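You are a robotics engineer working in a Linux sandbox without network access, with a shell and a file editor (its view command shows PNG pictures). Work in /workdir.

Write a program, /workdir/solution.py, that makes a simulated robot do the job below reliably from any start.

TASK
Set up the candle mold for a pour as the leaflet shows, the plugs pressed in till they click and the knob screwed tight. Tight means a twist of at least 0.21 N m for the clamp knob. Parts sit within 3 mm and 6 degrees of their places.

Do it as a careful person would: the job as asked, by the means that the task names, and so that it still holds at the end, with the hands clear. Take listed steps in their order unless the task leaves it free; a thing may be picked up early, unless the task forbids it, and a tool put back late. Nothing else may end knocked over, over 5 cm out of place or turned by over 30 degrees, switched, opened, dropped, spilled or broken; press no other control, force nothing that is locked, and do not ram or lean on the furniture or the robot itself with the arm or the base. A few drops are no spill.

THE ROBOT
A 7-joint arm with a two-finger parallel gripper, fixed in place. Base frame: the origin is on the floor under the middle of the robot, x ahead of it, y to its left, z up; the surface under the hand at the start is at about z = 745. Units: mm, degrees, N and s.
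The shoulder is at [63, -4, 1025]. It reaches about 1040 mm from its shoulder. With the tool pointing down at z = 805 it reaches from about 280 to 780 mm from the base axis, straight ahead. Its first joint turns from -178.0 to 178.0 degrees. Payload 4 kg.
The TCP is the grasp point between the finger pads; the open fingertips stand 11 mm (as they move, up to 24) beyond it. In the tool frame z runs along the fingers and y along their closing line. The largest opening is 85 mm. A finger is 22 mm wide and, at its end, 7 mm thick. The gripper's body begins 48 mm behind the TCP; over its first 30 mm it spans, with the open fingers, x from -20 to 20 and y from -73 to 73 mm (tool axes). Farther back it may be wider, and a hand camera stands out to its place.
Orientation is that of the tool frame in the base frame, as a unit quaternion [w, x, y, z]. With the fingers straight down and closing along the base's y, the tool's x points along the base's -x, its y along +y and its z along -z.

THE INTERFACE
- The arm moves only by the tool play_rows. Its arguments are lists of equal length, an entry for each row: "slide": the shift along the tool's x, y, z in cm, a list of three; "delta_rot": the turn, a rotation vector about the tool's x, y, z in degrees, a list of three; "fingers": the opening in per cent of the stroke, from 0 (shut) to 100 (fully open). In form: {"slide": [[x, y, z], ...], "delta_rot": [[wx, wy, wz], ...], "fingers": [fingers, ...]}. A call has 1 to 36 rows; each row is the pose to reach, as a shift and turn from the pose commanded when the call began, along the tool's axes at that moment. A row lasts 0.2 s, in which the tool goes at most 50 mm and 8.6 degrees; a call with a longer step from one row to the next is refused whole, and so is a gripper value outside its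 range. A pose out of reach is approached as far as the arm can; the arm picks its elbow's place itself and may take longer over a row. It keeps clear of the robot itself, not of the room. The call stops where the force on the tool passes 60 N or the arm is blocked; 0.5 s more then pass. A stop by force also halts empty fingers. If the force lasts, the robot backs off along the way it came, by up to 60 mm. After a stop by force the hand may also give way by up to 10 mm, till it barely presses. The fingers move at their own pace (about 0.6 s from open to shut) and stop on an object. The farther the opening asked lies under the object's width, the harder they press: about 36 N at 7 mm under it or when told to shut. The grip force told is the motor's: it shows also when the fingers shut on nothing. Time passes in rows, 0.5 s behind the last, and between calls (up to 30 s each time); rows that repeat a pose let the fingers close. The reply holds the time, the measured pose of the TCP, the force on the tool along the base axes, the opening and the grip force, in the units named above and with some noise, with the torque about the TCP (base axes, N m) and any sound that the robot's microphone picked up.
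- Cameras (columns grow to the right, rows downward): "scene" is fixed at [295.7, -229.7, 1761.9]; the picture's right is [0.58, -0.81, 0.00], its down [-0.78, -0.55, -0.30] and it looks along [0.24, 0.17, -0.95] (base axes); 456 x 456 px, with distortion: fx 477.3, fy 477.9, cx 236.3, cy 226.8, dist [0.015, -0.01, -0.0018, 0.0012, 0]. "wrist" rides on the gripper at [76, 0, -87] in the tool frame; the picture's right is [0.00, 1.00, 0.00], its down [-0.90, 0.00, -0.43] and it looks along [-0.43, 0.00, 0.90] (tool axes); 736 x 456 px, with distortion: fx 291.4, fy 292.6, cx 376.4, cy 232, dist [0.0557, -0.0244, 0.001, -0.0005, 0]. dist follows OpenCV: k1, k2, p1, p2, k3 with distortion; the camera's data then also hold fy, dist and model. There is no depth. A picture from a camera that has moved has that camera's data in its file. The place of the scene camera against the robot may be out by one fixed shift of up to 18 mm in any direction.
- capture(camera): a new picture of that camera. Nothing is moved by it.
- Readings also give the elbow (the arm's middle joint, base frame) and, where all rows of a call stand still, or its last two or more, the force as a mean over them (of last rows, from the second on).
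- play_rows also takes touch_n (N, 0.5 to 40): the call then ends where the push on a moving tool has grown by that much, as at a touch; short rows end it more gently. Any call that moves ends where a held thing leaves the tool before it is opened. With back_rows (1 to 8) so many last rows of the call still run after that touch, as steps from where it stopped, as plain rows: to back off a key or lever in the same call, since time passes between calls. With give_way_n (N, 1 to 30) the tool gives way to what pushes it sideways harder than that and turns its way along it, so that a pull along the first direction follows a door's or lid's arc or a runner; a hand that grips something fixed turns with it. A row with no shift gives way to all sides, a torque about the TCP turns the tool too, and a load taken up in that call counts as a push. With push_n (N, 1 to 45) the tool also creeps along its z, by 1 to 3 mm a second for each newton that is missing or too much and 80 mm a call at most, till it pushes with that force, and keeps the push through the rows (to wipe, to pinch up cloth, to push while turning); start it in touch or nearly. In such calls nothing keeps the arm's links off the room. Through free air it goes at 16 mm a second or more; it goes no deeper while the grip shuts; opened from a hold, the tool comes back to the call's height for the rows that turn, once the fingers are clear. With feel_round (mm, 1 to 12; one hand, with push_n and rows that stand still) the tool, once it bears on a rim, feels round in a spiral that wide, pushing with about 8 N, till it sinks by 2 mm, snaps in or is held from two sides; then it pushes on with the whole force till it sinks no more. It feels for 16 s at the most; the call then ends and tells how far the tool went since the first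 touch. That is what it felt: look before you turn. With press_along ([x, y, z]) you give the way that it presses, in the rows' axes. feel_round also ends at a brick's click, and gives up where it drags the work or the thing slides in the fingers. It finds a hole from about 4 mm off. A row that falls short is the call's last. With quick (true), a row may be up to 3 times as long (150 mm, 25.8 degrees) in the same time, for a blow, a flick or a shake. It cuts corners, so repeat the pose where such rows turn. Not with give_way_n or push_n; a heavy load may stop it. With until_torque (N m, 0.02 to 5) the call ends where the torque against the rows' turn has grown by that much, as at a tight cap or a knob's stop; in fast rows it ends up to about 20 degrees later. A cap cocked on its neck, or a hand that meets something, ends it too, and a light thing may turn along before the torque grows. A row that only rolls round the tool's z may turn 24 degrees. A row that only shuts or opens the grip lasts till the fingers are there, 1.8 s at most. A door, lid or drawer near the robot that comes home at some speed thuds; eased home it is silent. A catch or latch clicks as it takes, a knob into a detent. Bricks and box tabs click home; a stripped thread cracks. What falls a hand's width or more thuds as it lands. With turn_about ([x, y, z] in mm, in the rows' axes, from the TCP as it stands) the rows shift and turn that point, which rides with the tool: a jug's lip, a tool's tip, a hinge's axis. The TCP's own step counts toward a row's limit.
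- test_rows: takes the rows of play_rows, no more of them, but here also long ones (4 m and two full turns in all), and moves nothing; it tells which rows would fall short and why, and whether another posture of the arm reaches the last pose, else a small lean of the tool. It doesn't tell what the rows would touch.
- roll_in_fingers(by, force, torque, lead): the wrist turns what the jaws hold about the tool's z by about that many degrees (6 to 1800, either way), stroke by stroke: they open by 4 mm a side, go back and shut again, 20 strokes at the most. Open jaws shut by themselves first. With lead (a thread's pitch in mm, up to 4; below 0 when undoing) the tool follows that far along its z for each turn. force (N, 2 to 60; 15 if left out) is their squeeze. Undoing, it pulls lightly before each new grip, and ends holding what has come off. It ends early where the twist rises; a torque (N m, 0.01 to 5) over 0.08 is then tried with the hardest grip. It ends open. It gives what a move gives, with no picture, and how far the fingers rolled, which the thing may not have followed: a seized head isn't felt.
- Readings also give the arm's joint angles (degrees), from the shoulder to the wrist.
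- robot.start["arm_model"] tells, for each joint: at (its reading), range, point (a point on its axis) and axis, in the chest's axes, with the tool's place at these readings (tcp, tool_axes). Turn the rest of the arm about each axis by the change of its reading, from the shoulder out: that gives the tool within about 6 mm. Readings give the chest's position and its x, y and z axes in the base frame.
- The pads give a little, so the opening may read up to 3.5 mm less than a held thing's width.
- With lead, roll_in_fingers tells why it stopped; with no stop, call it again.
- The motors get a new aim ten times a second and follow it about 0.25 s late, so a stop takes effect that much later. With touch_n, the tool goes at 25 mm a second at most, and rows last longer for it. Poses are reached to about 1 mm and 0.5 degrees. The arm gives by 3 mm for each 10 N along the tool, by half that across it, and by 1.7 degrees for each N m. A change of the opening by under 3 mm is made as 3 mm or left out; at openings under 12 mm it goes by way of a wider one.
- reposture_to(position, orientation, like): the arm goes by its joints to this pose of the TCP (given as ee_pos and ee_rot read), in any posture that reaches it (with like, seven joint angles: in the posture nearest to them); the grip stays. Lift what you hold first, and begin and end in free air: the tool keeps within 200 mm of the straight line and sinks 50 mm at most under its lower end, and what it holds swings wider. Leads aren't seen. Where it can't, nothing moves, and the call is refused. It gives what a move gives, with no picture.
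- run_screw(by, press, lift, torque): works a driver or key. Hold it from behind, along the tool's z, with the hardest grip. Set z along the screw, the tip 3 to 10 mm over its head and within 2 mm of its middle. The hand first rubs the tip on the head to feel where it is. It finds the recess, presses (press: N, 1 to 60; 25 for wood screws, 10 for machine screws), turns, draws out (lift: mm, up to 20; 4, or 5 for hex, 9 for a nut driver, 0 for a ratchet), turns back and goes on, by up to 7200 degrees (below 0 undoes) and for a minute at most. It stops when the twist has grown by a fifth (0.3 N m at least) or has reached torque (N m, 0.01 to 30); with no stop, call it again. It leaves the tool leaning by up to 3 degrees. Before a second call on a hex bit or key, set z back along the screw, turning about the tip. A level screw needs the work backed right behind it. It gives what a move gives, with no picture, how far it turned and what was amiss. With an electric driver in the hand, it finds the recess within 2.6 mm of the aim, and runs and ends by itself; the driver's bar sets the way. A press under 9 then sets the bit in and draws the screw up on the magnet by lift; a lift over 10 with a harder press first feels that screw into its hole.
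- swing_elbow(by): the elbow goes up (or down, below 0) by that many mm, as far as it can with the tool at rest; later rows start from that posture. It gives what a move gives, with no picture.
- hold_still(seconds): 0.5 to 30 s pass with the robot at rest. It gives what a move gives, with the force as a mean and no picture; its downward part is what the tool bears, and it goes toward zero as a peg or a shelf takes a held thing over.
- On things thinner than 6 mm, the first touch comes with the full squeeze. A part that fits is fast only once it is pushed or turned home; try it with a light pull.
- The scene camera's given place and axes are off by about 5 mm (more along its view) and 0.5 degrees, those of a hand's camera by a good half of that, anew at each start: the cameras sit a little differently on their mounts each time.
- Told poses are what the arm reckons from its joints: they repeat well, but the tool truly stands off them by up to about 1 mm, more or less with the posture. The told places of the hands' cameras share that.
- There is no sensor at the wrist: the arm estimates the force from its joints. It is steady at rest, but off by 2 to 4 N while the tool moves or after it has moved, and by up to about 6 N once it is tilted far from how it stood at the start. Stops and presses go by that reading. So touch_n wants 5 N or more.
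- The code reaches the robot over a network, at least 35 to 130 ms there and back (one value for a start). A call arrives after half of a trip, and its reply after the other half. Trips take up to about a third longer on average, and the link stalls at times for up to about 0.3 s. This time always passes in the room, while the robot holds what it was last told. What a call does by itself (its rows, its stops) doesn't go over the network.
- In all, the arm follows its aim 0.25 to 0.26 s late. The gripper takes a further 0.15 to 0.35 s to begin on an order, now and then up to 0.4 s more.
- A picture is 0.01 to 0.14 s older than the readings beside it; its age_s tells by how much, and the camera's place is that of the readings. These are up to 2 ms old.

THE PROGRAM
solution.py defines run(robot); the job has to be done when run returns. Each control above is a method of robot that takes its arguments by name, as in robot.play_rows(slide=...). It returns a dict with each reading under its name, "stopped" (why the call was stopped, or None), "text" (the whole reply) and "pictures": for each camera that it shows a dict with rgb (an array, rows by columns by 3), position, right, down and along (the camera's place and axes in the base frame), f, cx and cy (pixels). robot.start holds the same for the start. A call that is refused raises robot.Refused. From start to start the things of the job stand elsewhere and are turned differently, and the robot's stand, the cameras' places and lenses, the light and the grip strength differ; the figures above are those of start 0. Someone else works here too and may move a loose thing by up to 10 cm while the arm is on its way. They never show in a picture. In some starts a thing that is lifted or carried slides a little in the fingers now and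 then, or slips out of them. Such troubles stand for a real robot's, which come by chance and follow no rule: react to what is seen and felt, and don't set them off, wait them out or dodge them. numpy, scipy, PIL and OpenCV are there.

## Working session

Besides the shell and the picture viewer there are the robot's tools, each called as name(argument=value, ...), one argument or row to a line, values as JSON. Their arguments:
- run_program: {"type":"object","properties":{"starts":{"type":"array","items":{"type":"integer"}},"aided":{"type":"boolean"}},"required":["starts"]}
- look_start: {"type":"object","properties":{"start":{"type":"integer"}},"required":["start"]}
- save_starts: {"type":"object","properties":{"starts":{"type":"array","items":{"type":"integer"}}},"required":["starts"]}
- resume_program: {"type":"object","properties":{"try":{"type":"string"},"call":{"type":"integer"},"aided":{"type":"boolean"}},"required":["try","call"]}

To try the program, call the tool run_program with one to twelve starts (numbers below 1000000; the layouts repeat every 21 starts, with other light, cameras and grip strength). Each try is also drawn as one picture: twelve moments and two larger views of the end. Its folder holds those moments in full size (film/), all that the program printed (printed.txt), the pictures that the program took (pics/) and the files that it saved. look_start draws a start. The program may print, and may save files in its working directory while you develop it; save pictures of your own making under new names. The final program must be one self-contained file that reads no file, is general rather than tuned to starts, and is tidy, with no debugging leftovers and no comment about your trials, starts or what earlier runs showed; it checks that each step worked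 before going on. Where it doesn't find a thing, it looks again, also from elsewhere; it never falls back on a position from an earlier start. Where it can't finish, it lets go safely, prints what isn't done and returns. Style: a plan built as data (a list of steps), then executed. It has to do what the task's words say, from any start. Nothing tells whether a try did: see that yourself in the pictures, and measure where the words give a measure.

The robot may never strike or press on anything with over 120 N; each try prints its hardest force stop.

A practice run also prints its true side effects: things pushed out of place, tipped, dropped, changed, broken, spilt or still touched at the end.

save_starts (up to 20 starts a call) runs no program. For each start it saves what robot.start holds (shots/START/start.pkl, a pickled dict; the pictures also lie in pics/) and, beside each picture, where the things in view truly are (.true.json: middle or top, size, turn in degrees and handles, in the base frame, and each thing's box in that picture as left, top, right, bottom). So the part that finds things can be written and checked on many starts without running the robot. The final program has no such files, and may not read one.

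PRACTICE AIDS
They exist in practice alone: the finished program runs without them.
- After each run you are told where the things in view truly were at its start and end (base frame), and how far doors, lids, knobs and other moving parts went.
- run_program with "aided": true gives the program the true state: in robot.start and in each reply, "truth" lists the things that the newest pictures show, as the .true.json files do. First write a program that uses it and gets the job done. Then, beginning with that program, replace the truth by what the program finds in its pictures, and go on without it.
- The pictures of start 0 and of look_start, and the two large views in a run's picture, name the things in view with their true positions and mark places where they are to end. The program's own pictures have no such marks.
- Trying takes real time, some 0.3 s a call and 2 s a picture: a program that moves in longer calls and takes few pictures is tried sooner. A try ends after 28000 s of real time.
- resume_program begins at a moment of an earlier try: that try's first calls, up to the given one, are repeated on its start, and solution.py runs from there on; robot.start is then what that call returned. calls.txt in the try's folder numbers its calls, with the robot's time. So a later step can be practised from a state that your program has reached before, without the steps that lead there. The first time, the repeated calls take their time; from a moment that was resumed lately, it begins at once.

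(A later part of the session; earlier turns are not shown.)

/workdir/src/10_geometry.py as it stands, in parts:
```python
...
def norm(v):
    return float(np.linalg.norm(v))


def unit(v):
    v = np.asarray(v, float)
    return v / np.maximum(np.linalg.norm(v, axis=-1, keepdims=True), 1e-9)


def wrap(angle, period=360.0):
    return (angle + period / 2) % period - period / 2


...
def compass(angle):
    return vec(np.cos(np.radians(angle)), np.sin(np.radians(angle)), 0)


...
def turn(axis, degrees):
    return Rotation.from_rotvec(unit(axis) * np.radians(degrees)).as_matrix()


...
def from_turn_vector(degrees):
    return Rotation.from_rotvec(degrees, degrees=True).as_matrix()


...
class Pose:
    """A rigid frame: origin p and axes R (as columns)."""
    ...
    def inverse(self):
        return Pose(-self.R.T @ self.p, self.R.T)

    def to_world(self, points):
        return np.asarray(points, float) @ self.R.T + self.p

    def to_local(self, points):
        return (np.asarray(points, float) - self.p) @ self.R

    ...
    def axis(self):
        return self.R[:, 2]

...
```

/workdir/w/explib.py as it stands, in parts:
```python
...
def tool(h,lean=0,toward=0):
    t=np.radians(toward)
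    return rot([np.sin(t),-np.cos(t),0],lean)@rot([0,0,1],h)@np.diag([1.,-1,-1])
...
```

View /workdir/w/m.png

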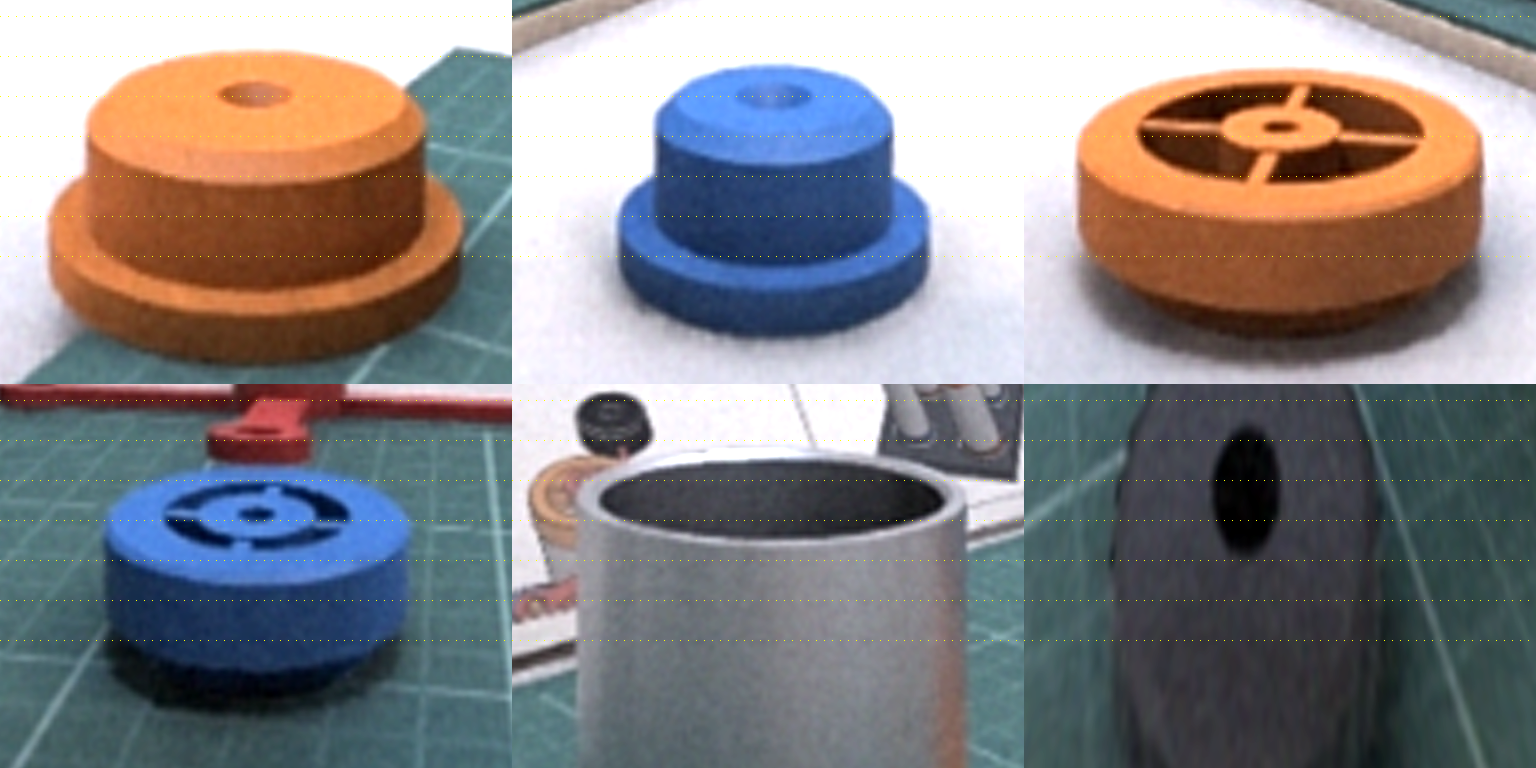

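```bash
cd /workdir && cat > src/00_head.py <<'E'
"""Sets up the candle mold as its leaflet shows: plugs, wick pins, tubes, centering rings,
clamp cross, clamp knob.

Everything is found with the wrist camera, by fitting models of the parts to edges in its
pictures. Units are mm, degrees and N, in the robot's base frame.
"""
import itertools
from dataclasses import dataclass, field

import cv2
import numpy as np
from scipy import ndimage
from scipy.optimize import least_squares
from scipy.spatial.transform import Rotation

E
cat > src/20_shapes.py <<'E'


# ---------------------------------------------------------------- the kit

TABLE_Z = 745.0
MAT_Z = 754.0


def circle(radius, z, count=48, centre=(0.0, 0.0)):
    a = np.linspace(0, 2 * np.pi, count, endpoint=False)
    return np.c_[centre[0] + radius * np.cos(a), centre[1] + radius * np.sin(a), np.full(count, z)]


def lathe(*profile, centre=(0.0, 0.0)):
    """Corner points of a convex round solid, from (radius, height) pairs."""
    return np.vstack([circle(r, z, centre=centre) for r, z in profile])


def cuboid(xs, ys, zs):
    return np.array(list(itertools.product(xs, ys, zs)), float)


@dataclass(frozen=True)
class Mark:
    """A circle on a flat face that shows as an edge in brightness."""
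    radius: float
    z: float
    facing: int           # +1 on the top face, -1 on the underside
    outward: int          # +1 brighter outside, -1 darker outside


@dataclass(eq=False)
class Kind:
    """A sort of part. Its frame lies in the middle of its underside, with z along its axis."""
    family: str
    size: str
    count: int
    colour: str
    radius: float
    height: float
    solids: list          # convex pieces, as corner points
    marks: list
    grip_radius: float    # of the cylinder that the fingers take
    grip_floor: float     # the fingertips stay above this height
    two_ended: bool = False

    @property
    def name(self):
        return f"{self.size} {self.family}".strip()

    def middle(self, pose):
        return pose.p + pose.axis * self.height / 2


def plug_kind(size, colour, r):
    return Kind("plug", size, 2, colour, r + 4.5, 20.0,
                [lathe((r + 4.5, 0), (r + 4.5, 5)), lathe((r, 5), (r, 17.5), (r - 2.5, 20))],
                [Mark(4.5, 20, 1, 1)], r, 6.0)


def ring_kind(size, colour, r):
    return Kind("ring", size, 2, colour, r + 4, 16.0,
                [lathe((r + 4, 6), (r + 4, 16)), lathe((r - 2.5, 0), (r, 3), (r, 6))],
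                [Mark(r - 3, 16, 1, 1), Mark(7, 16, 1, -1), Mark(2.3, 16, 1, 1), Mark(r - 3, 0, -1, 1)],
                r + 4, 7.5)


def tube_kind(size, r):
    return Kind("tube", size, 2, "metal", r + 3, 70.0, [lathe((r + 3, 0), (r + 3, 70))],
                [Mark(r + 0.3, 70, 1, 1), Mark(r + 0.3, 0, -1, 1)], r + 3, 42.0, two_ended=True)


def cross_kind(arm):
    ends = [lathe((8, 0), (8, 4), centre=arm * compass(a)[:2]) for a in (0, 90, 180, 270)]
    bars = [cuboid((-arm, arm), (-5, 5), (0, 4)), cuboid((-5, 5), (-arm, arm), (0, 4))]
    return Kind("cross", "", 1, "red", arm + 8, 16.0, [lathe((12, 0), (12, 16))] + bars + ends,
                [Mark(4.6, 16, 1, 1)], 12.0, 5.0)


SOCKET_OFFSET = 39.0 * np.sqrt(2)      # from the post to the middle of a socket
PLUGS = {"wide": plug_kind("wide", "orange", 20.5), "slim": plug_kind("slim", "blue", 14.5)}
RINGS = {"wide": ring_kind("wide", "orange", 20.5), "slim": ring_kind("slim", "blue", 14.5)}
TUBES = {"wide": tube_kind("wide", 20.5), "slim": tube_kind("slim", 14.5)}
PIN = Kind("pin", "", 4, "brass", 2.0, 87.0, [lathe((1, 0), (2, 2), (2, 85), (1, 87))], [],
           2.0, 62.0, two_ended=True)
CROSS = cross_kind(SOCKET_OFFSET)
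KNOB = Kind("knob", "", 1, "black", 16.0, 18.0, [lathe((16, 6), (16, 18)), lathe((8, 0), (8, 6))],
            [Mark(4.0, 18, 1, 1)], 16.0, 6.0)
KINDS = [*PLUGS.values(), PIN, *TUBES.values(), *RINGS.values(), CROSS, KNOB]
E
cat > src/30_camera.py <<'E'


# ---------------------------------------------------------------- the hand and its camera

CAMERA = Pose(vec(76.4, 0, -86.6), turn(vec(0, 1, 0), -25.45) @ turn(UP, 90))


def fingertip_reach(opening):
    """How far the fingertips stand beyond the TCP at an opening."""
    return float(np.interp(opening, (0, 21, 32, 42.4, 54, 64.5, 75, 85.3),
                           (24, 24, 23.3, 22.1, 20.2, 17.8, 14.8, 11.1)))


def finger_boxes(opening):
    """The fingers as boxes (low corner, high corner) in the tool frame."""
    tip, y = fingertip_reach(opening), opening / 2
    left = [((-11, y, tip - 12), (11, y + 10, tip)),
            ((-11, y, tip - 38), (11, y + 15, tip - 12)),
            ((-14, y, tip - 56), (14, y + 26, tip - 38)),
            ((-20, max(y - 20, 8), -80), (20, min(y + 48, 73), tip - 52))]
    right = [((lo[0], -hi[1], lo[2]), (hi[0], -lo[1], hi[2])) for lo, hi in left]
    return left + right


HAND_BOXES = [((-20, -40, -100), (20, 40, -48)),       # palm
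              ((-58, -22, -112), (-20, 22, -62)),      # box behind the palm
              ((40, -20, -128), (108, 20, -76)),       # camera
              ((40, -48, -185), (92, 48, -125)),       # the arm's own camera housing
              ((-47, -32, -350), (47, 32, -92)),       # wrist
              ((-32, -47, -350), (32, 47, -92))]


def ramp(x, low, high):
    return np.clip((x - low) / (high - low), 0, 1)


class View:
    """A picture of the wrist camera, with the place that it was taken from."""

    def __init__(self, picture, tool, opening, mount):
        self.rgb = picture["rgb"].astype(np.float32)
        self.tool, self.opening = tool, opening
        self.focal = vec(picture["f"], picture.get("fy", picture["f"]))
        self.centre = vec(picture["cx"], picture["cy"])
        self.dist = np.array(picture.get("dist", np.zeros(5)), float)
        self.remount(mount)

    def remount(self, mount):
        self.pose = self.tool * mount
        self.maps = {}

    def project(self, points, pose=None):
        q = (pose or self.pose).to_local(points)
        x, y = (q[..., i] / np.maximum(q[..., 2], 1.0) for i in (0, 1))
        k1, k2, p1, p2, k3 = self.dist
        r2 = np.minimum(x * x + y * y, 2.8)
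        k = 1 + r2 * (k1 + r2 * (k2 + r2 * k3))
        return self.centre + self.focal * np.stack([x * k + 2 * p1 * x * y + p2 * (r2 + 2 * x * x),
                                                    y * k + 2 * p2 * x * y + p1 * (r2 + 2 * y * y)], -1)

    def ray(self, pixel):
        x, y = cv2.undistortPoints(((pixel - self.centre) / self.focal).reshape(1, 1, 2),
                                   np.eye(3), self.dist).ravel()
        return unit(self.pose.R @ vec(x, y, 1))

    def at_height(self, pixel, z):
        ray = self.ray(pixel)
        return self.pose.p + ray * (z - self.pose.p[2]) / min(ray[2], -1e-3)

    def scale(self, point):
        """Pixels per mm at a point."""
        return self.focal[0] / max(self.pose.to_local(point)[2], 1.0)

    def sample(self, name, pixels):
        u, v = (np.atleast_2d(pixels[..., i]).astype(np.float32) for i in (0, 1))
        image = self.map(name)
        border = cv2.BORDER_CONSTANT if name == "free" else cv2.BORDER_REPLICATE
        values = cv2.remap(image, u, v, cv2.INTER_LINEAR, borderMode=border)
        return values.reshape(pixels.shape[:-1] + image.shape[2:])

    def sees(self, points):
        return self.sample("free", self.project(points)) > 0.99

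    def map(self, name):
        if name not in self.maps:
            self.maps[name] = self.make_map(name).astype(np.float32)
        return self.maps[name]

    def make_map(self, name):
        if name == "rgb":
            return cv2.GaussianBlur(self.rgb, (0, 0), 0.6)
        if name == "light":
            return self.map("rgb").mean(2)
        if name == "hsv":
            return cv2.cvtColor(cv2.GaussianBlur(self.rgb, (0, 0), 0.8), cv2.COLOR_RGB2HSV)
        if name == "free":
            return self.free_of_hand()
        hue, saturation, value = cv2.split(self.map("hsv"))
        if name == "black":
            r, g, b = cv2.split(cv2.GaussianBlur(self.rgb, (0, 0), 1.0))
            level = max(float(np.percentile(value, 60)), 100.0)
            return (ramp(value, 0.72 * min(level, 140), 0.55 * min(level, 140)) * ramp(saturation, 0.45, 0.3)
                    * ramp((g - r) / (g + 20), 0.13, 0.05))
        middle, width, pale = {"orange": (24, 13, 0.42), "blue": (218, 20, 0.40), "red": (356, 16, 0.28),
                               "brass": (52, 22, 0.36), "green": (172, 30, 0.17)}[name]
        return (ramp(abs(wrap(hue - middle)), width + 5, width - 5) * ramp(saturation, pale - 0.1, pale + 0.1)
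                * ramp(value * saturation, 6, 14))

    def free_of_hand(self):
        """1 where the picture shows the room, 0 where it shows the gripper or its own border."""
        free = np.zeros(self.rgb.shape[:2], np.uint8)
        free[3:-3, 3:-3] = 1
        for lo, hi in finger_boxes(self.opening) + HAND_BOXES[:1]:
            corners = cuboid((lo[0], hi[0]), (lo[1], hi[1]), (max(lo[2], -70), hi[2]))
            pixels = self.project(self.tool.to_world(corners))
            cv2.fillConvexPoly(free, cv2.convexHull(np.round(pixels).astype(np.int32)), 0)
        return cv2.erode(free, np.ones((5, 5), np.uint8))
E
cat > src/40_fit.py <<'E'


# ---------------------------------------------------------------- fitting models to edges

STEP = 0.5      # pixels between the samples across an edge


def hulls(kind, pose, view):
    """For each convex piece, its outline: corner points (in the part's frame) and their pixels."""
    result = []
    for solid in kind.solids:
        pixels = view.project(pose.to_world(solid))
        order = cv2.convexHull(pixels.astype(np.float32), returnPoints=False).ravel()
        result.append((solid[order], pixels[order]))
    return result


def outward(pixels):
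    """Normals of the sides of a convex polygon in the picture."""
    sides = np.roll(pixels, -1, 0) - pixels
    normals = unit(np.c_[sides[:, 1], -sides[:, 0]])
    return normals * np.sign(np.sum(normals * (pixels - pixels.mean(0))))


def silhouette(kind, pose, view):
    """Points on the outline of a part as a view shows it, and the outline's normals there."""
    pieces = [(corners, pixels, outward(pixels)) for corners, pixels in hulls(kind, pose, view)]
    points, normals = [], []
    for corners, pixels, sides in pieces:
        run = np.r_[0, np.cumsum(np.linalg.norm(np.roll(pixels, -1, 0) - pixels, axis=1))]
        along = np.linspace(0, run[-1], int(np.clip(run[-1] / 2.5, 12, 160)), endpoint=False)
        i = np.clip(np.searchsorted(run, along, side="right") - 1, 0, len(corners) - 1)
        share = ((along - run[i]) / np.maximum(run[i + 1] - run[i], 1e-9))[:, None]
        spots = corners[i] + share * (np.roll(corners, -1, 0)[i] - corners[i])
        beside = view.project(pose.to_world(spots)) + 1.2 * sides[i]
        keep = np.ones(len(spots), bool)
        for _, other, other_sides in pieces:
            if other is not pixels:
                keep &= (beside @ other_sides.T - np.sum(other * other_sides, 1)).max(1) > 0.6
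        points.append(spots[keep])
        normals.append(sides[i][keep])
    return np.vstack(points), np.vstack(normals)


def circle_normals(points, pose, view):
    pixels = view.project(pose.to_world(points))
    sides = np.roll(pixels, -1, 0) - np.roll(pixels, 1, 0)
    normals = unit(np.c_[sides[:, 1], -sides[:, 0]])
    return normals * np.sign(np.sum(normals * (pixels - pixels.mean(0))))


def model_edges(kind, pose, view):
    """The edges that a view should show of a part, as (points, normals, look) groups."""
    groups = [(*silhouette(kind, pose, view), kind.colour)]
    for mark in kind.marks:
        middle = pose.to_world(vec(0, 0, mark.z))
        size = mark.radius * view.scale(middle)
        if mark.facing * pose.axis @ unit(view.pose.p - middle) > 0.2 and size > 2.5:
            points = circle(mark.radius, mark.z, int(np.clip(2.5 * size, 12, 100)))
            groups.append((points, circle_normals(points, pose, view), mark.outward))
    return groups


def find_edges(view, pixels, normals, look, reach):
    """Searches across each model point for its edge; gives offsets in pixels and weights (0 to 1).

    look is a colour (the outline of something of that colour), "metal" (any contrast), "ridge"
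    (a bright line), or +1 / -1 (brighter / darker along the normal).
    """
    pad = 8
    offsets = np.arange(-round(reach / STEP) - pad, round(reach / STEP) + pad + 1) * STEP
    across = pixels[:, None] + normals[:, None] * offsets[None, :, None]
    along = np.c_[-normals[:, 1], normals[:, 0]][:, None]
    rgb = sum(view.sample("rgb", across + k * along) for k in (-1, 0, 1)) / 3
    level = rgb.mean((1, 2))[:, None] + 25
    slope = ndimage.gaussian_filter1d(rgb, 0.7 / STEP, axis=1, order=1) / STEP
    contrast = np.sqrt((slope ** 2).mean(2)) / level
    if look == "ridge":
        light = rgb.mean(2)
        response = (ndimage.gaussian_filter1d(light, 1.5 / STEP, axis=1)
                    - ndimage.gaussian_filter1d(light, 3.0 / STEP, axis=1)) / level
    elif look == "metal":
        response = contrast
    elif look in (1, -1):
        response = look * slope.mean(2) / level
    else:
        drop = -ndimage.gaussian_filter1d(view.sample(look, across), 1.2 / STEP, axis=1, order=1) / STEP
        response = 0.3 * drop if reach > 2 else contrast * ramp(drop, 0.02, 0.12)
    inner = response[:, pad:-pad]
    peaks = (inner >= response[:, pad - 1:-pad - 1]) & (inner > response[:, pad + 1:-pad + 1])
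    nearness = 1 - 0.5 * (offsets[pad:-pad] / reach) ** 2
    best = np.argmax(np.sqrt(np.maximum(inner, 0)) * peaks * nearness, 1)
    rows = np.arange(len(best))
    before, here, after = (response[rows, best + pad + k] for k in (-1, 0, 1))
    shift = np.clip(0.5 * (after - before) / np.maximum(2 * here - before - after, 1e-9), -0.5, 0.5)
    return offsets[best + pad] + STEP * shift, ramp(here, 0.008, 0.03) * peaks[rows, best]


def match_edges(kind, pose, view, reach):
    """The model points in free view, their normals, and the offsets and weights of the edges found."""
    found = []
    for points, normals, look in model_edges(kind, pose, view):
        points = pose.to_world(points)
        pixels = view.project(points)
        free = view.sample("free", pixels) > 0.99 if len(points) else np.zeros(0, bool)
        if free.any():
            found.append((points[free], normals[free],
                          *find_edges(view, pixels[free], normals[free], look, reach)))
    return [np.concatenate(column) for column in zip(*found)]


def agreement(kind, pose, views):
    """The share of a part's expected edges that the views show in their places."""
    shares = []
    for view in views:
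        found = match_edges(kind, pose, view, 2.0)
        if found:
            shares.append(found[3] * np.exp(-0.5 * (found[2] / 0.8) ** 2))
    return float(np.concatenate(shares).mean()) if shares else 0.0


def fit(kind, pose, views, freedom=np.eye(6), reaches=(8, 5, 3, 3, 2, 1.5, 1.5)):
    """Moves a part's pose till its edges lie on those of the views.

    The rows of freedom are the allowed motions: a shift (mm) and a turn about the part's middle
    (scaled to mm at its rim).
    """
    lever = max(kind.radius, kind.height / 2)
    for reach in reaches:
        middle = kind.middle(pose)
        normal, right = np.eye(len(freedom)) * 2.0, np.zeros(len(freedom))
        for view in views:
            found = match_edges(kind, pose, view, reach)
            if not found:
                continue
            points, normals, offsets, weights = found
            pixels = view.project(points)
            per_mm = np.stack([np.sum((view.project(points + 0.1 * e) - pixels) * normals, 1) / 0.1
                               for e in np.eye(3)], 1)
            slopes = np.c_[per_mm, np.cross(points - middle, per_mm) / lever] @ freedom.T
            weights = weights / (1 + (offsets / (0.35 * reach)) ** 2)
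            normal += slopes.T @ (slopes * weights[:, None])
            right += slopes.T @ (offsets * weights)
        move = np.linalg.solve(normal, right) @ freedom
        rotation = from_turn_vector(np.degrees(move[3:] / lever))
        pose = Pose(middle + move[:3] + rotation @ (pose.p - middle), rotation @ pose.R)
    return pose


def motions(shifts=(), turns=()):
    """The freedom for fit: shifts along and turns about the given directions."""
    return np.array([np.r_[d, 0, 0, 0] for d in shifts] + [np.r_[0, 0, 0, d] for d in turns], float)
E
cat > w/lib.py <<'E'
import glob, pickle, json, sys, time
for _f in sorted(glob.glob('/workdir/src/*.py')): exec(compile(open(_f).read(),_f,'exec'))
np.set_printoptions(suppress=True,precision=2,linewidth=200)
def told_tool(pic):
    return Pose(pic['position'],Rotation.from_matrix(np.c_[pic['right'],pic['down'],pic['along']]).as_matrix())*CAMERA.inverse()
def load(run,mount=None):
    S=pickle.load(open(f'/workdir/runs/{run}/shots.pkl','rb')); Vs=[]
    for s in S:
        if 'wrist' not in s['pictures']: continue
        pic=s['pictures']['wrist']; v=View(pic,told_tool(pic),s['read']['gripper_width'],mount or CAMERA); v.name=s.get('name'); Vs.append(v)
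    return Vs
def draw(view,items,centre=None,half=70,zoom=3,gain=1.3):
    c=np.round(view.project(items[0][0].middle(items[0][1]) if centre is None else centre)).astype(int)
    M=np.array([[zoom,0,-(c[0]-half)*zoom],[0,zoom,-(c[1]-half)*zoom]],float)
    im=cv2.warpAffine(np.clip(view.rgb[:,:,::-1]*gain,0,255).astype(np.uint8),M,(int(2*half*zoom),)*2,flags=cv2.INTER_CUBIC)
    for kind,pose in items:
        f=match_edges(kind,pose,view,2.0)
        if not f: continue
        for p,o,w in zip(view.project(f[0]),f[2],f[3]):
            q=M@np.r_[p,1]; cv2.circle(im,(int(round(q[0])),int(round(q[1]))),1,(0,255,0) if w*np.exp(-.5*(o/.8)**2)>.5 else (255,0,255),-1)
    return im
def sheet(L,n,name='w/m.png'):
    L=list(L)
    while len(L)%n: L.append(L[0]*0)
    cv2.imwrite('/workdir/'+name,np.vstack([np.hstack(L[k:k+n]) for k in range(0,len(L),n)]))
E
cat > w/a.py <<'E'
exec(open('w/lib.py').read())
m=np.load('w/mount0.npy'); mount=CAMERA*Pose(m[:3],from_turn_vector(m[3:]))
Vs=load('006_start0',mount)+load('003_start0',mount)
L=[]
for n,k,c in(('wplug',PLUGS['wide'],(493,325,754)),('splug',PLUGS['slim'],(404,-63,745)),('wring',RINGS['wide'],(416,21,745)),('sring',RINGS['slim'],(545,-238,754)),('wtube',TUBES['wide'],(645,253,754)),('stube',TUBES['slim'],(585,403,754)),('knob',KNOB,(688,-245,754)),('cross',CROSS,(555,-342,754))):
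    vs=[v for v in Vs if v.name==n][:4]
    if n=='cross': vs+=[v for v in Vs if v.name=='sring'][:3]
    p0=Pose(c,turn(UP,-42+45) if n=='cross' else None)
    t=time.time(); p=fit(k,p0,vs,reaches=(12,12,8,5,3,3,2,1.5,1.5))
    print(n,p.p,round(p.tilt,1),round(p.yaw,1),round(agreement(k,p,vs),2),round(time.time()-t,2))
    L+=[draw(v,[(k,p)],half=60 if n!='cross' else 120,zoom=2.5 if n!='cross' else 1.25) for v in (vs[0],vs[1],vs[-1])]
sheet(L,6)
E
python3 w/a.py
```

```text
wplug [492.47 324.95 754.46] 0.8 -2.4 0.73 0.29
splug [403.72 -63.55 745.33] 1.1 -1.7 0.75 0.28
wring [415.99  21.03 745.19] 0.1 0.7 0.81 0.38
sring [ 545.23 -238.29  753.8 ] 0.3 1.0 0.82 0.33
wtube [643.   254.52 753.59] 1.2 1.3 0.48 0.19
stube [584.85 402.4  753.95] 0.8 1.4 0.53 0.18
knob [ 693.64 -249.11  754.08] 2.0 0.5 0.62 0.28
cross [ 555.25 -342.77  753.88] 7.3 2.5 0.51 0.46
```

View /workdir/w/m.png

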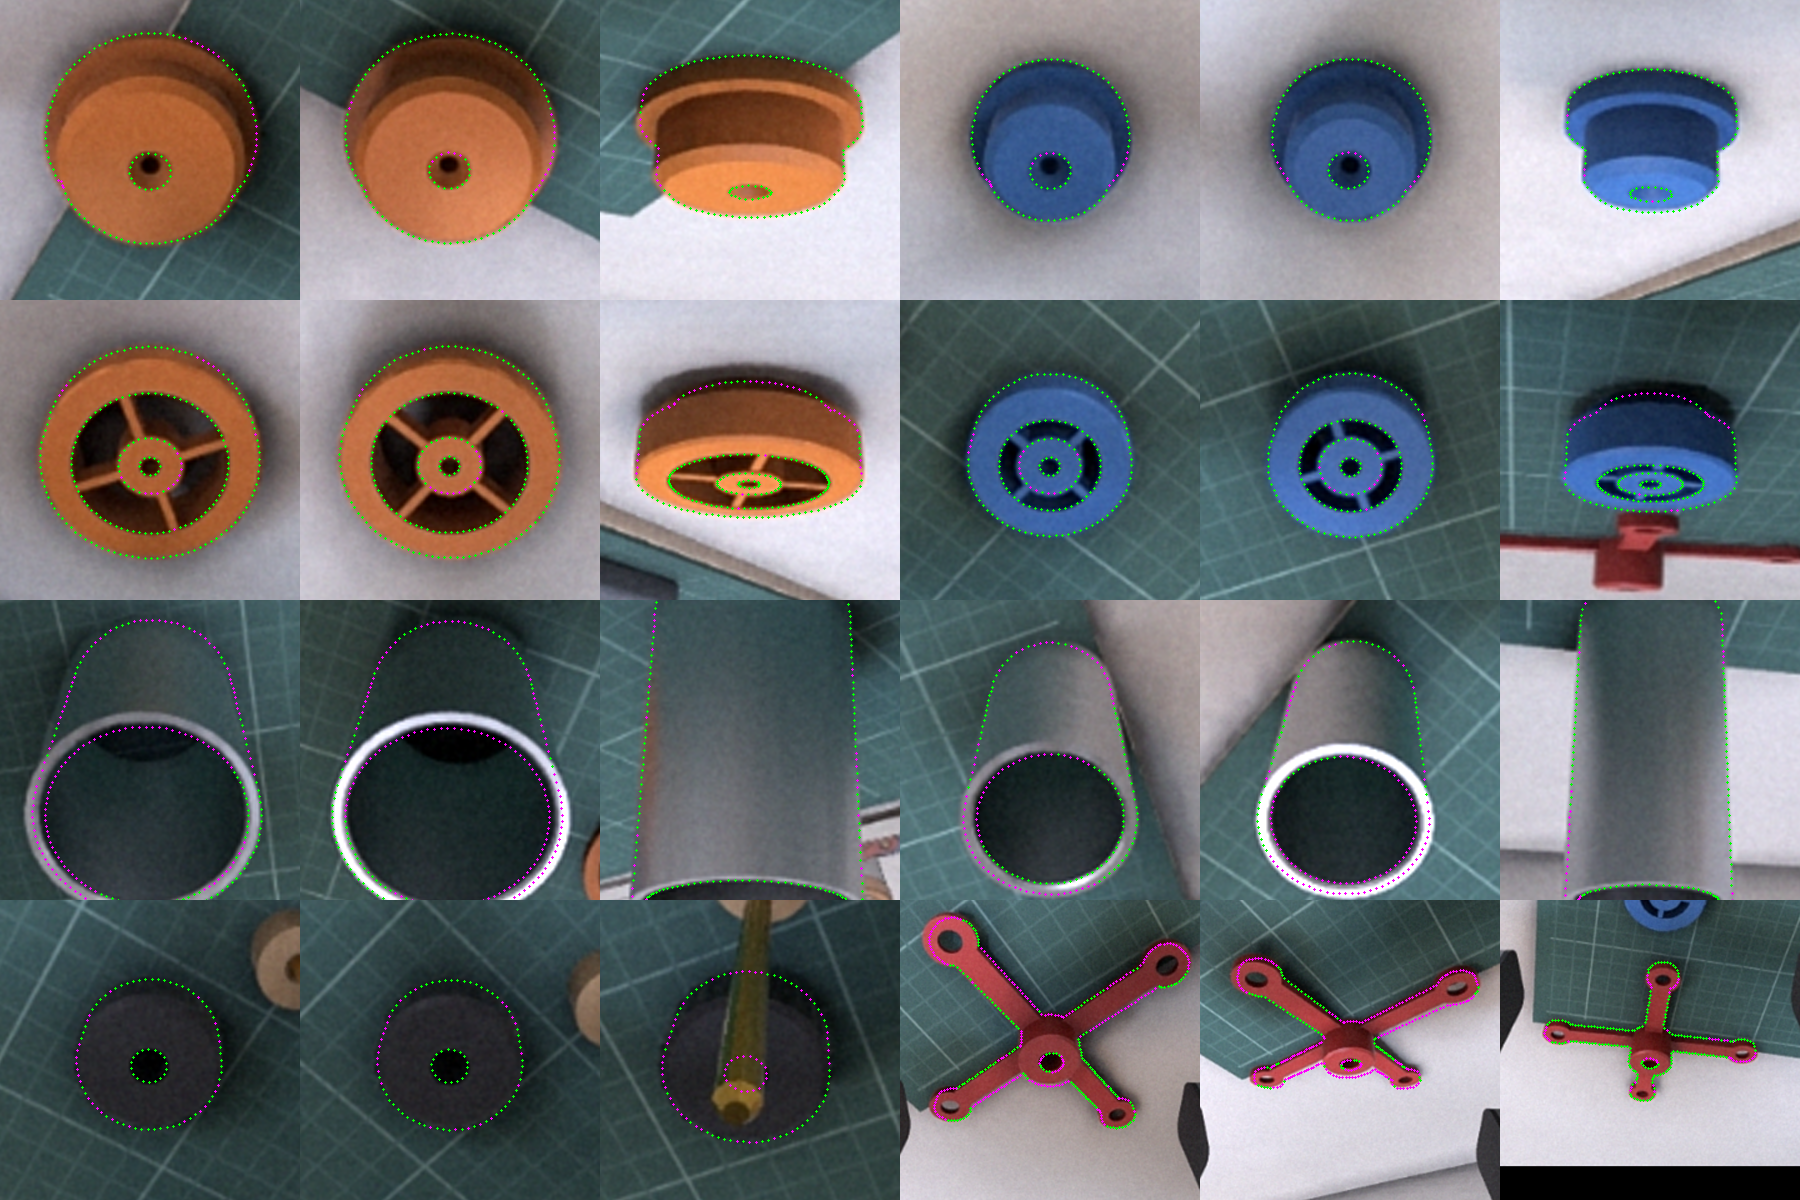

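```bash
cd /workdir && python3 - <<'E'
s=open('src/40_fit.py').read()
s=s.replace('''    groups = [(*silhouette(kind, pose, view), kind.colour)]
    for mark''','''    points, normals = silhouette(kind, pose, view)
    groups = []
    for mark''')
s=s.replace('''            points = circle(mark.radius, mark.z, int(np.clip(2.5 * size, 12, 100)))
            groups.append((points, circle_normals(points, pose, view), mark.outward))
    return groups''','''            rim = circle(mark.radius, mark.z, int(np.clip(2.5 * size, 12, 100)))
            groups.append((rim, circle_normals(rim, pose, view), mark.outward))
            if mark.radius >= kind.radius:
                apart = abs(points[:, 2] - mark.z) > 1
                points, normals = points[apart], normals[apart]
    return [(points, normals, kind.colour)] + groups''')
open('src/40_fit.py','w').write(s)
E
cat > w/a.py <<'E'
exec(open('w/lib.py').read())
m=np.load('w/mount0.npy'); mount=CAMERA*Pose(m[:3],from_turn_vector(m[3:]))
Vs=load('006_start0',mount)+load('003_start0',mount)
def K(col,rad,h,solids,marks): return Kind('x','',1,col,rad,h,solids,marks,1,1)
def plug(col): return lambda q: K(col,q[0],20,[lathe((q[0],0),(q[0],q[1])),lathe((q[2],q[1]),(q[2],q[3]),(q[4],20))],[Mark(q[5],20,1,1)])
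def ring(col): return lambda q: K(col,q[0],16,[lathe((q[0],q[1]),(q[0],16)),lathe((q[2],0),(q[2]+2.5,3),(q[2]+2.5,q[1]))],[Mark(q[3],16,1,1),Mark(q[4],16,1,-1),Mark(q[5],16,1,1)])
def tube(q): return K('metal',q[0],70,[lathe((q[0],0),(q[0],70))],[Mark(q[1],70,1,1),Mark(q[0],70,1,-1)])
def knob(q): return K('black',q[0],18,[lathe((q[0],q[1]),(q[0],18)),lathe((6,0),(6,6))],[Mark(q[2],18,1,1)])
def cross(q):
    arm=q[0]; t=q[4]
    return K('red',60,16,[lathe((q[1],0),(q[1],16))]+[cuboid((-arm,arm),(-q[2],q[2]),(0,t)),cuboid((-q[2],q[2]),(-arm,arm),(0,t))]+[lathe((q[3],0),(q[3],t),centre=arm*compass(a)[:2]) for a in(0,90,180,270)],[Mark(q[5],16,1,1)])
for n,mk,q,c in(('wplug',plug('orange'),[25,5,20.5,17.5,18,4.5],(493,325,754)),('splug',plug('blue'),[19,5,14.5,17.5,12,4.5],(404,-63,745)),('wring',ring('orange'),[24.5,6,18,17.5,7.3,2.3],(416,21,745)),('sring',ring('blue'),[18.5,6,12,11.5,7.3,2.3],(545,-238,754)),('wtube',tube,[23.5,20.8],(645,253,754)),('stube',tube,[17.5,14.8],(585,403,754)),('knob',knob,[16,6,4],(693.6,-249,754)),('cross',cross,[55,11.5,4.5,7.5,4,4.6],(555,-342,754))):
    vs=[v for v in Vs if v.name==n]
    if n=='cross': vs+=[v for v in Vs if v.name=='sring'][:4]
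    q=np.array(q,float); p=Pose(c,turn(UP,3) if n=='cross' else None); fr=np.eye(6) if n=='cross' else np.eye(6)[:3]
    p=fit(mk(q),p,vs,fr)
    for st in(.8,.4,.2,.1):
        best=agreement(mk(q),p,vs)
        for i in range(len(q)):
            for sg in(1,-1):
                for it in range(5):
                    q2=q.copy(); q2[i]+=sg*st; a=agreement(mk(q2),p,vs)
                    if a>best: best,q=a,q2
                    else: break
        p=fit(mk(q),p,vs,fr,(2,1.5))
    print(n,q,p.p,round(p.tilt,1),round(best,2),[round(agreement(mk(q),p,[v]),2) for v in vs])
# post top and plate height
B=[v for v in Vs if v.name=='base']
def scan(make,rng):
    return max((agreement(*make(t),B),t) for t in rng)
print('post',scan(lambda t:(K('metal',4,1,[lathe((4,t-30),(4,t-2),(2.8,t))],[]),Pose((579.75,40.1,0))),np.arange(870,900,.5)))
print('plate',max((agreement(K('metal',4,1,[cuboid((-h,h),(-h,h),(754,t))],[]),Pose((579.75,40.1,0)),B),h,t) for h in np.arange(72,79,1.) for t in np.arange(762,769,1.)))
post=K('metal',4,1,[lathe((4,766),(4,885),(2.8,887))],[])
sheet([draw(B[i],[(post,Pose((579.75,40.1,0)))],vec(580,40,870),half=50,zoom=4) for i in (1,2,11,22)],4)
E
python3 w/a.py
```

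```text
wplug [25.3  6.  20.7 17.9 18.1  4.7] [492.66 324.82 754.27] 0.0 0.8 [0.87, 0.8, 0.73, 0.89, 0.75, 0.79]
splug [19.2  6.6 14.7 18.1 11.9  4.7] [403.65 -63.51 745.06] 0.0 0.88 [0.89, 0.93, 0.95, 0.89, 0.83, 0.81]
wring [24.7  5.3 18.1 17.7  7.5  2.1] [415.99  21.04 745.19] 0.0 0.91 [0.92, 0.94, 0.91, 0.85, 0.0, 0.0]
sring [18.6  5.2 13.7 11.5  7.5  2.1] [ 545.08 -238.27  753.88] 0.0 0.88 [0.93, 0.94, 0.91, 0.86, 0.86, 0.83]
wtube [24.  21.4] [644.69 252.8  753.88] 0.0 0.69 [0.8, 0.62, 0.72, 0.61, 0.66, 0.74]
stube [17.8 15.4] [584.59 402.77 753.99] 0.0 0.66 [0.68, 0.74, 0.61, 0.58, 0.67, 0.69]
knob [16.4  6.1  4.3] [ 693.16 -249.16  753.82] 0.0 0.66 [0.82, 0.79, 0.86, 0.48, 0.37]
cross [55.3 11.8  4.7  8.8  4.5  4.4] [ 555.29 -342.92  753.36] 8.3 0.65 [0.38, 0.3, 0.92, 0.82, 0.78, 0.68]
post (0.6684140882024965, np.float64(882.5))
plate (0.6154492264366821, np.float64(77.0), np.float64(765.0))
```

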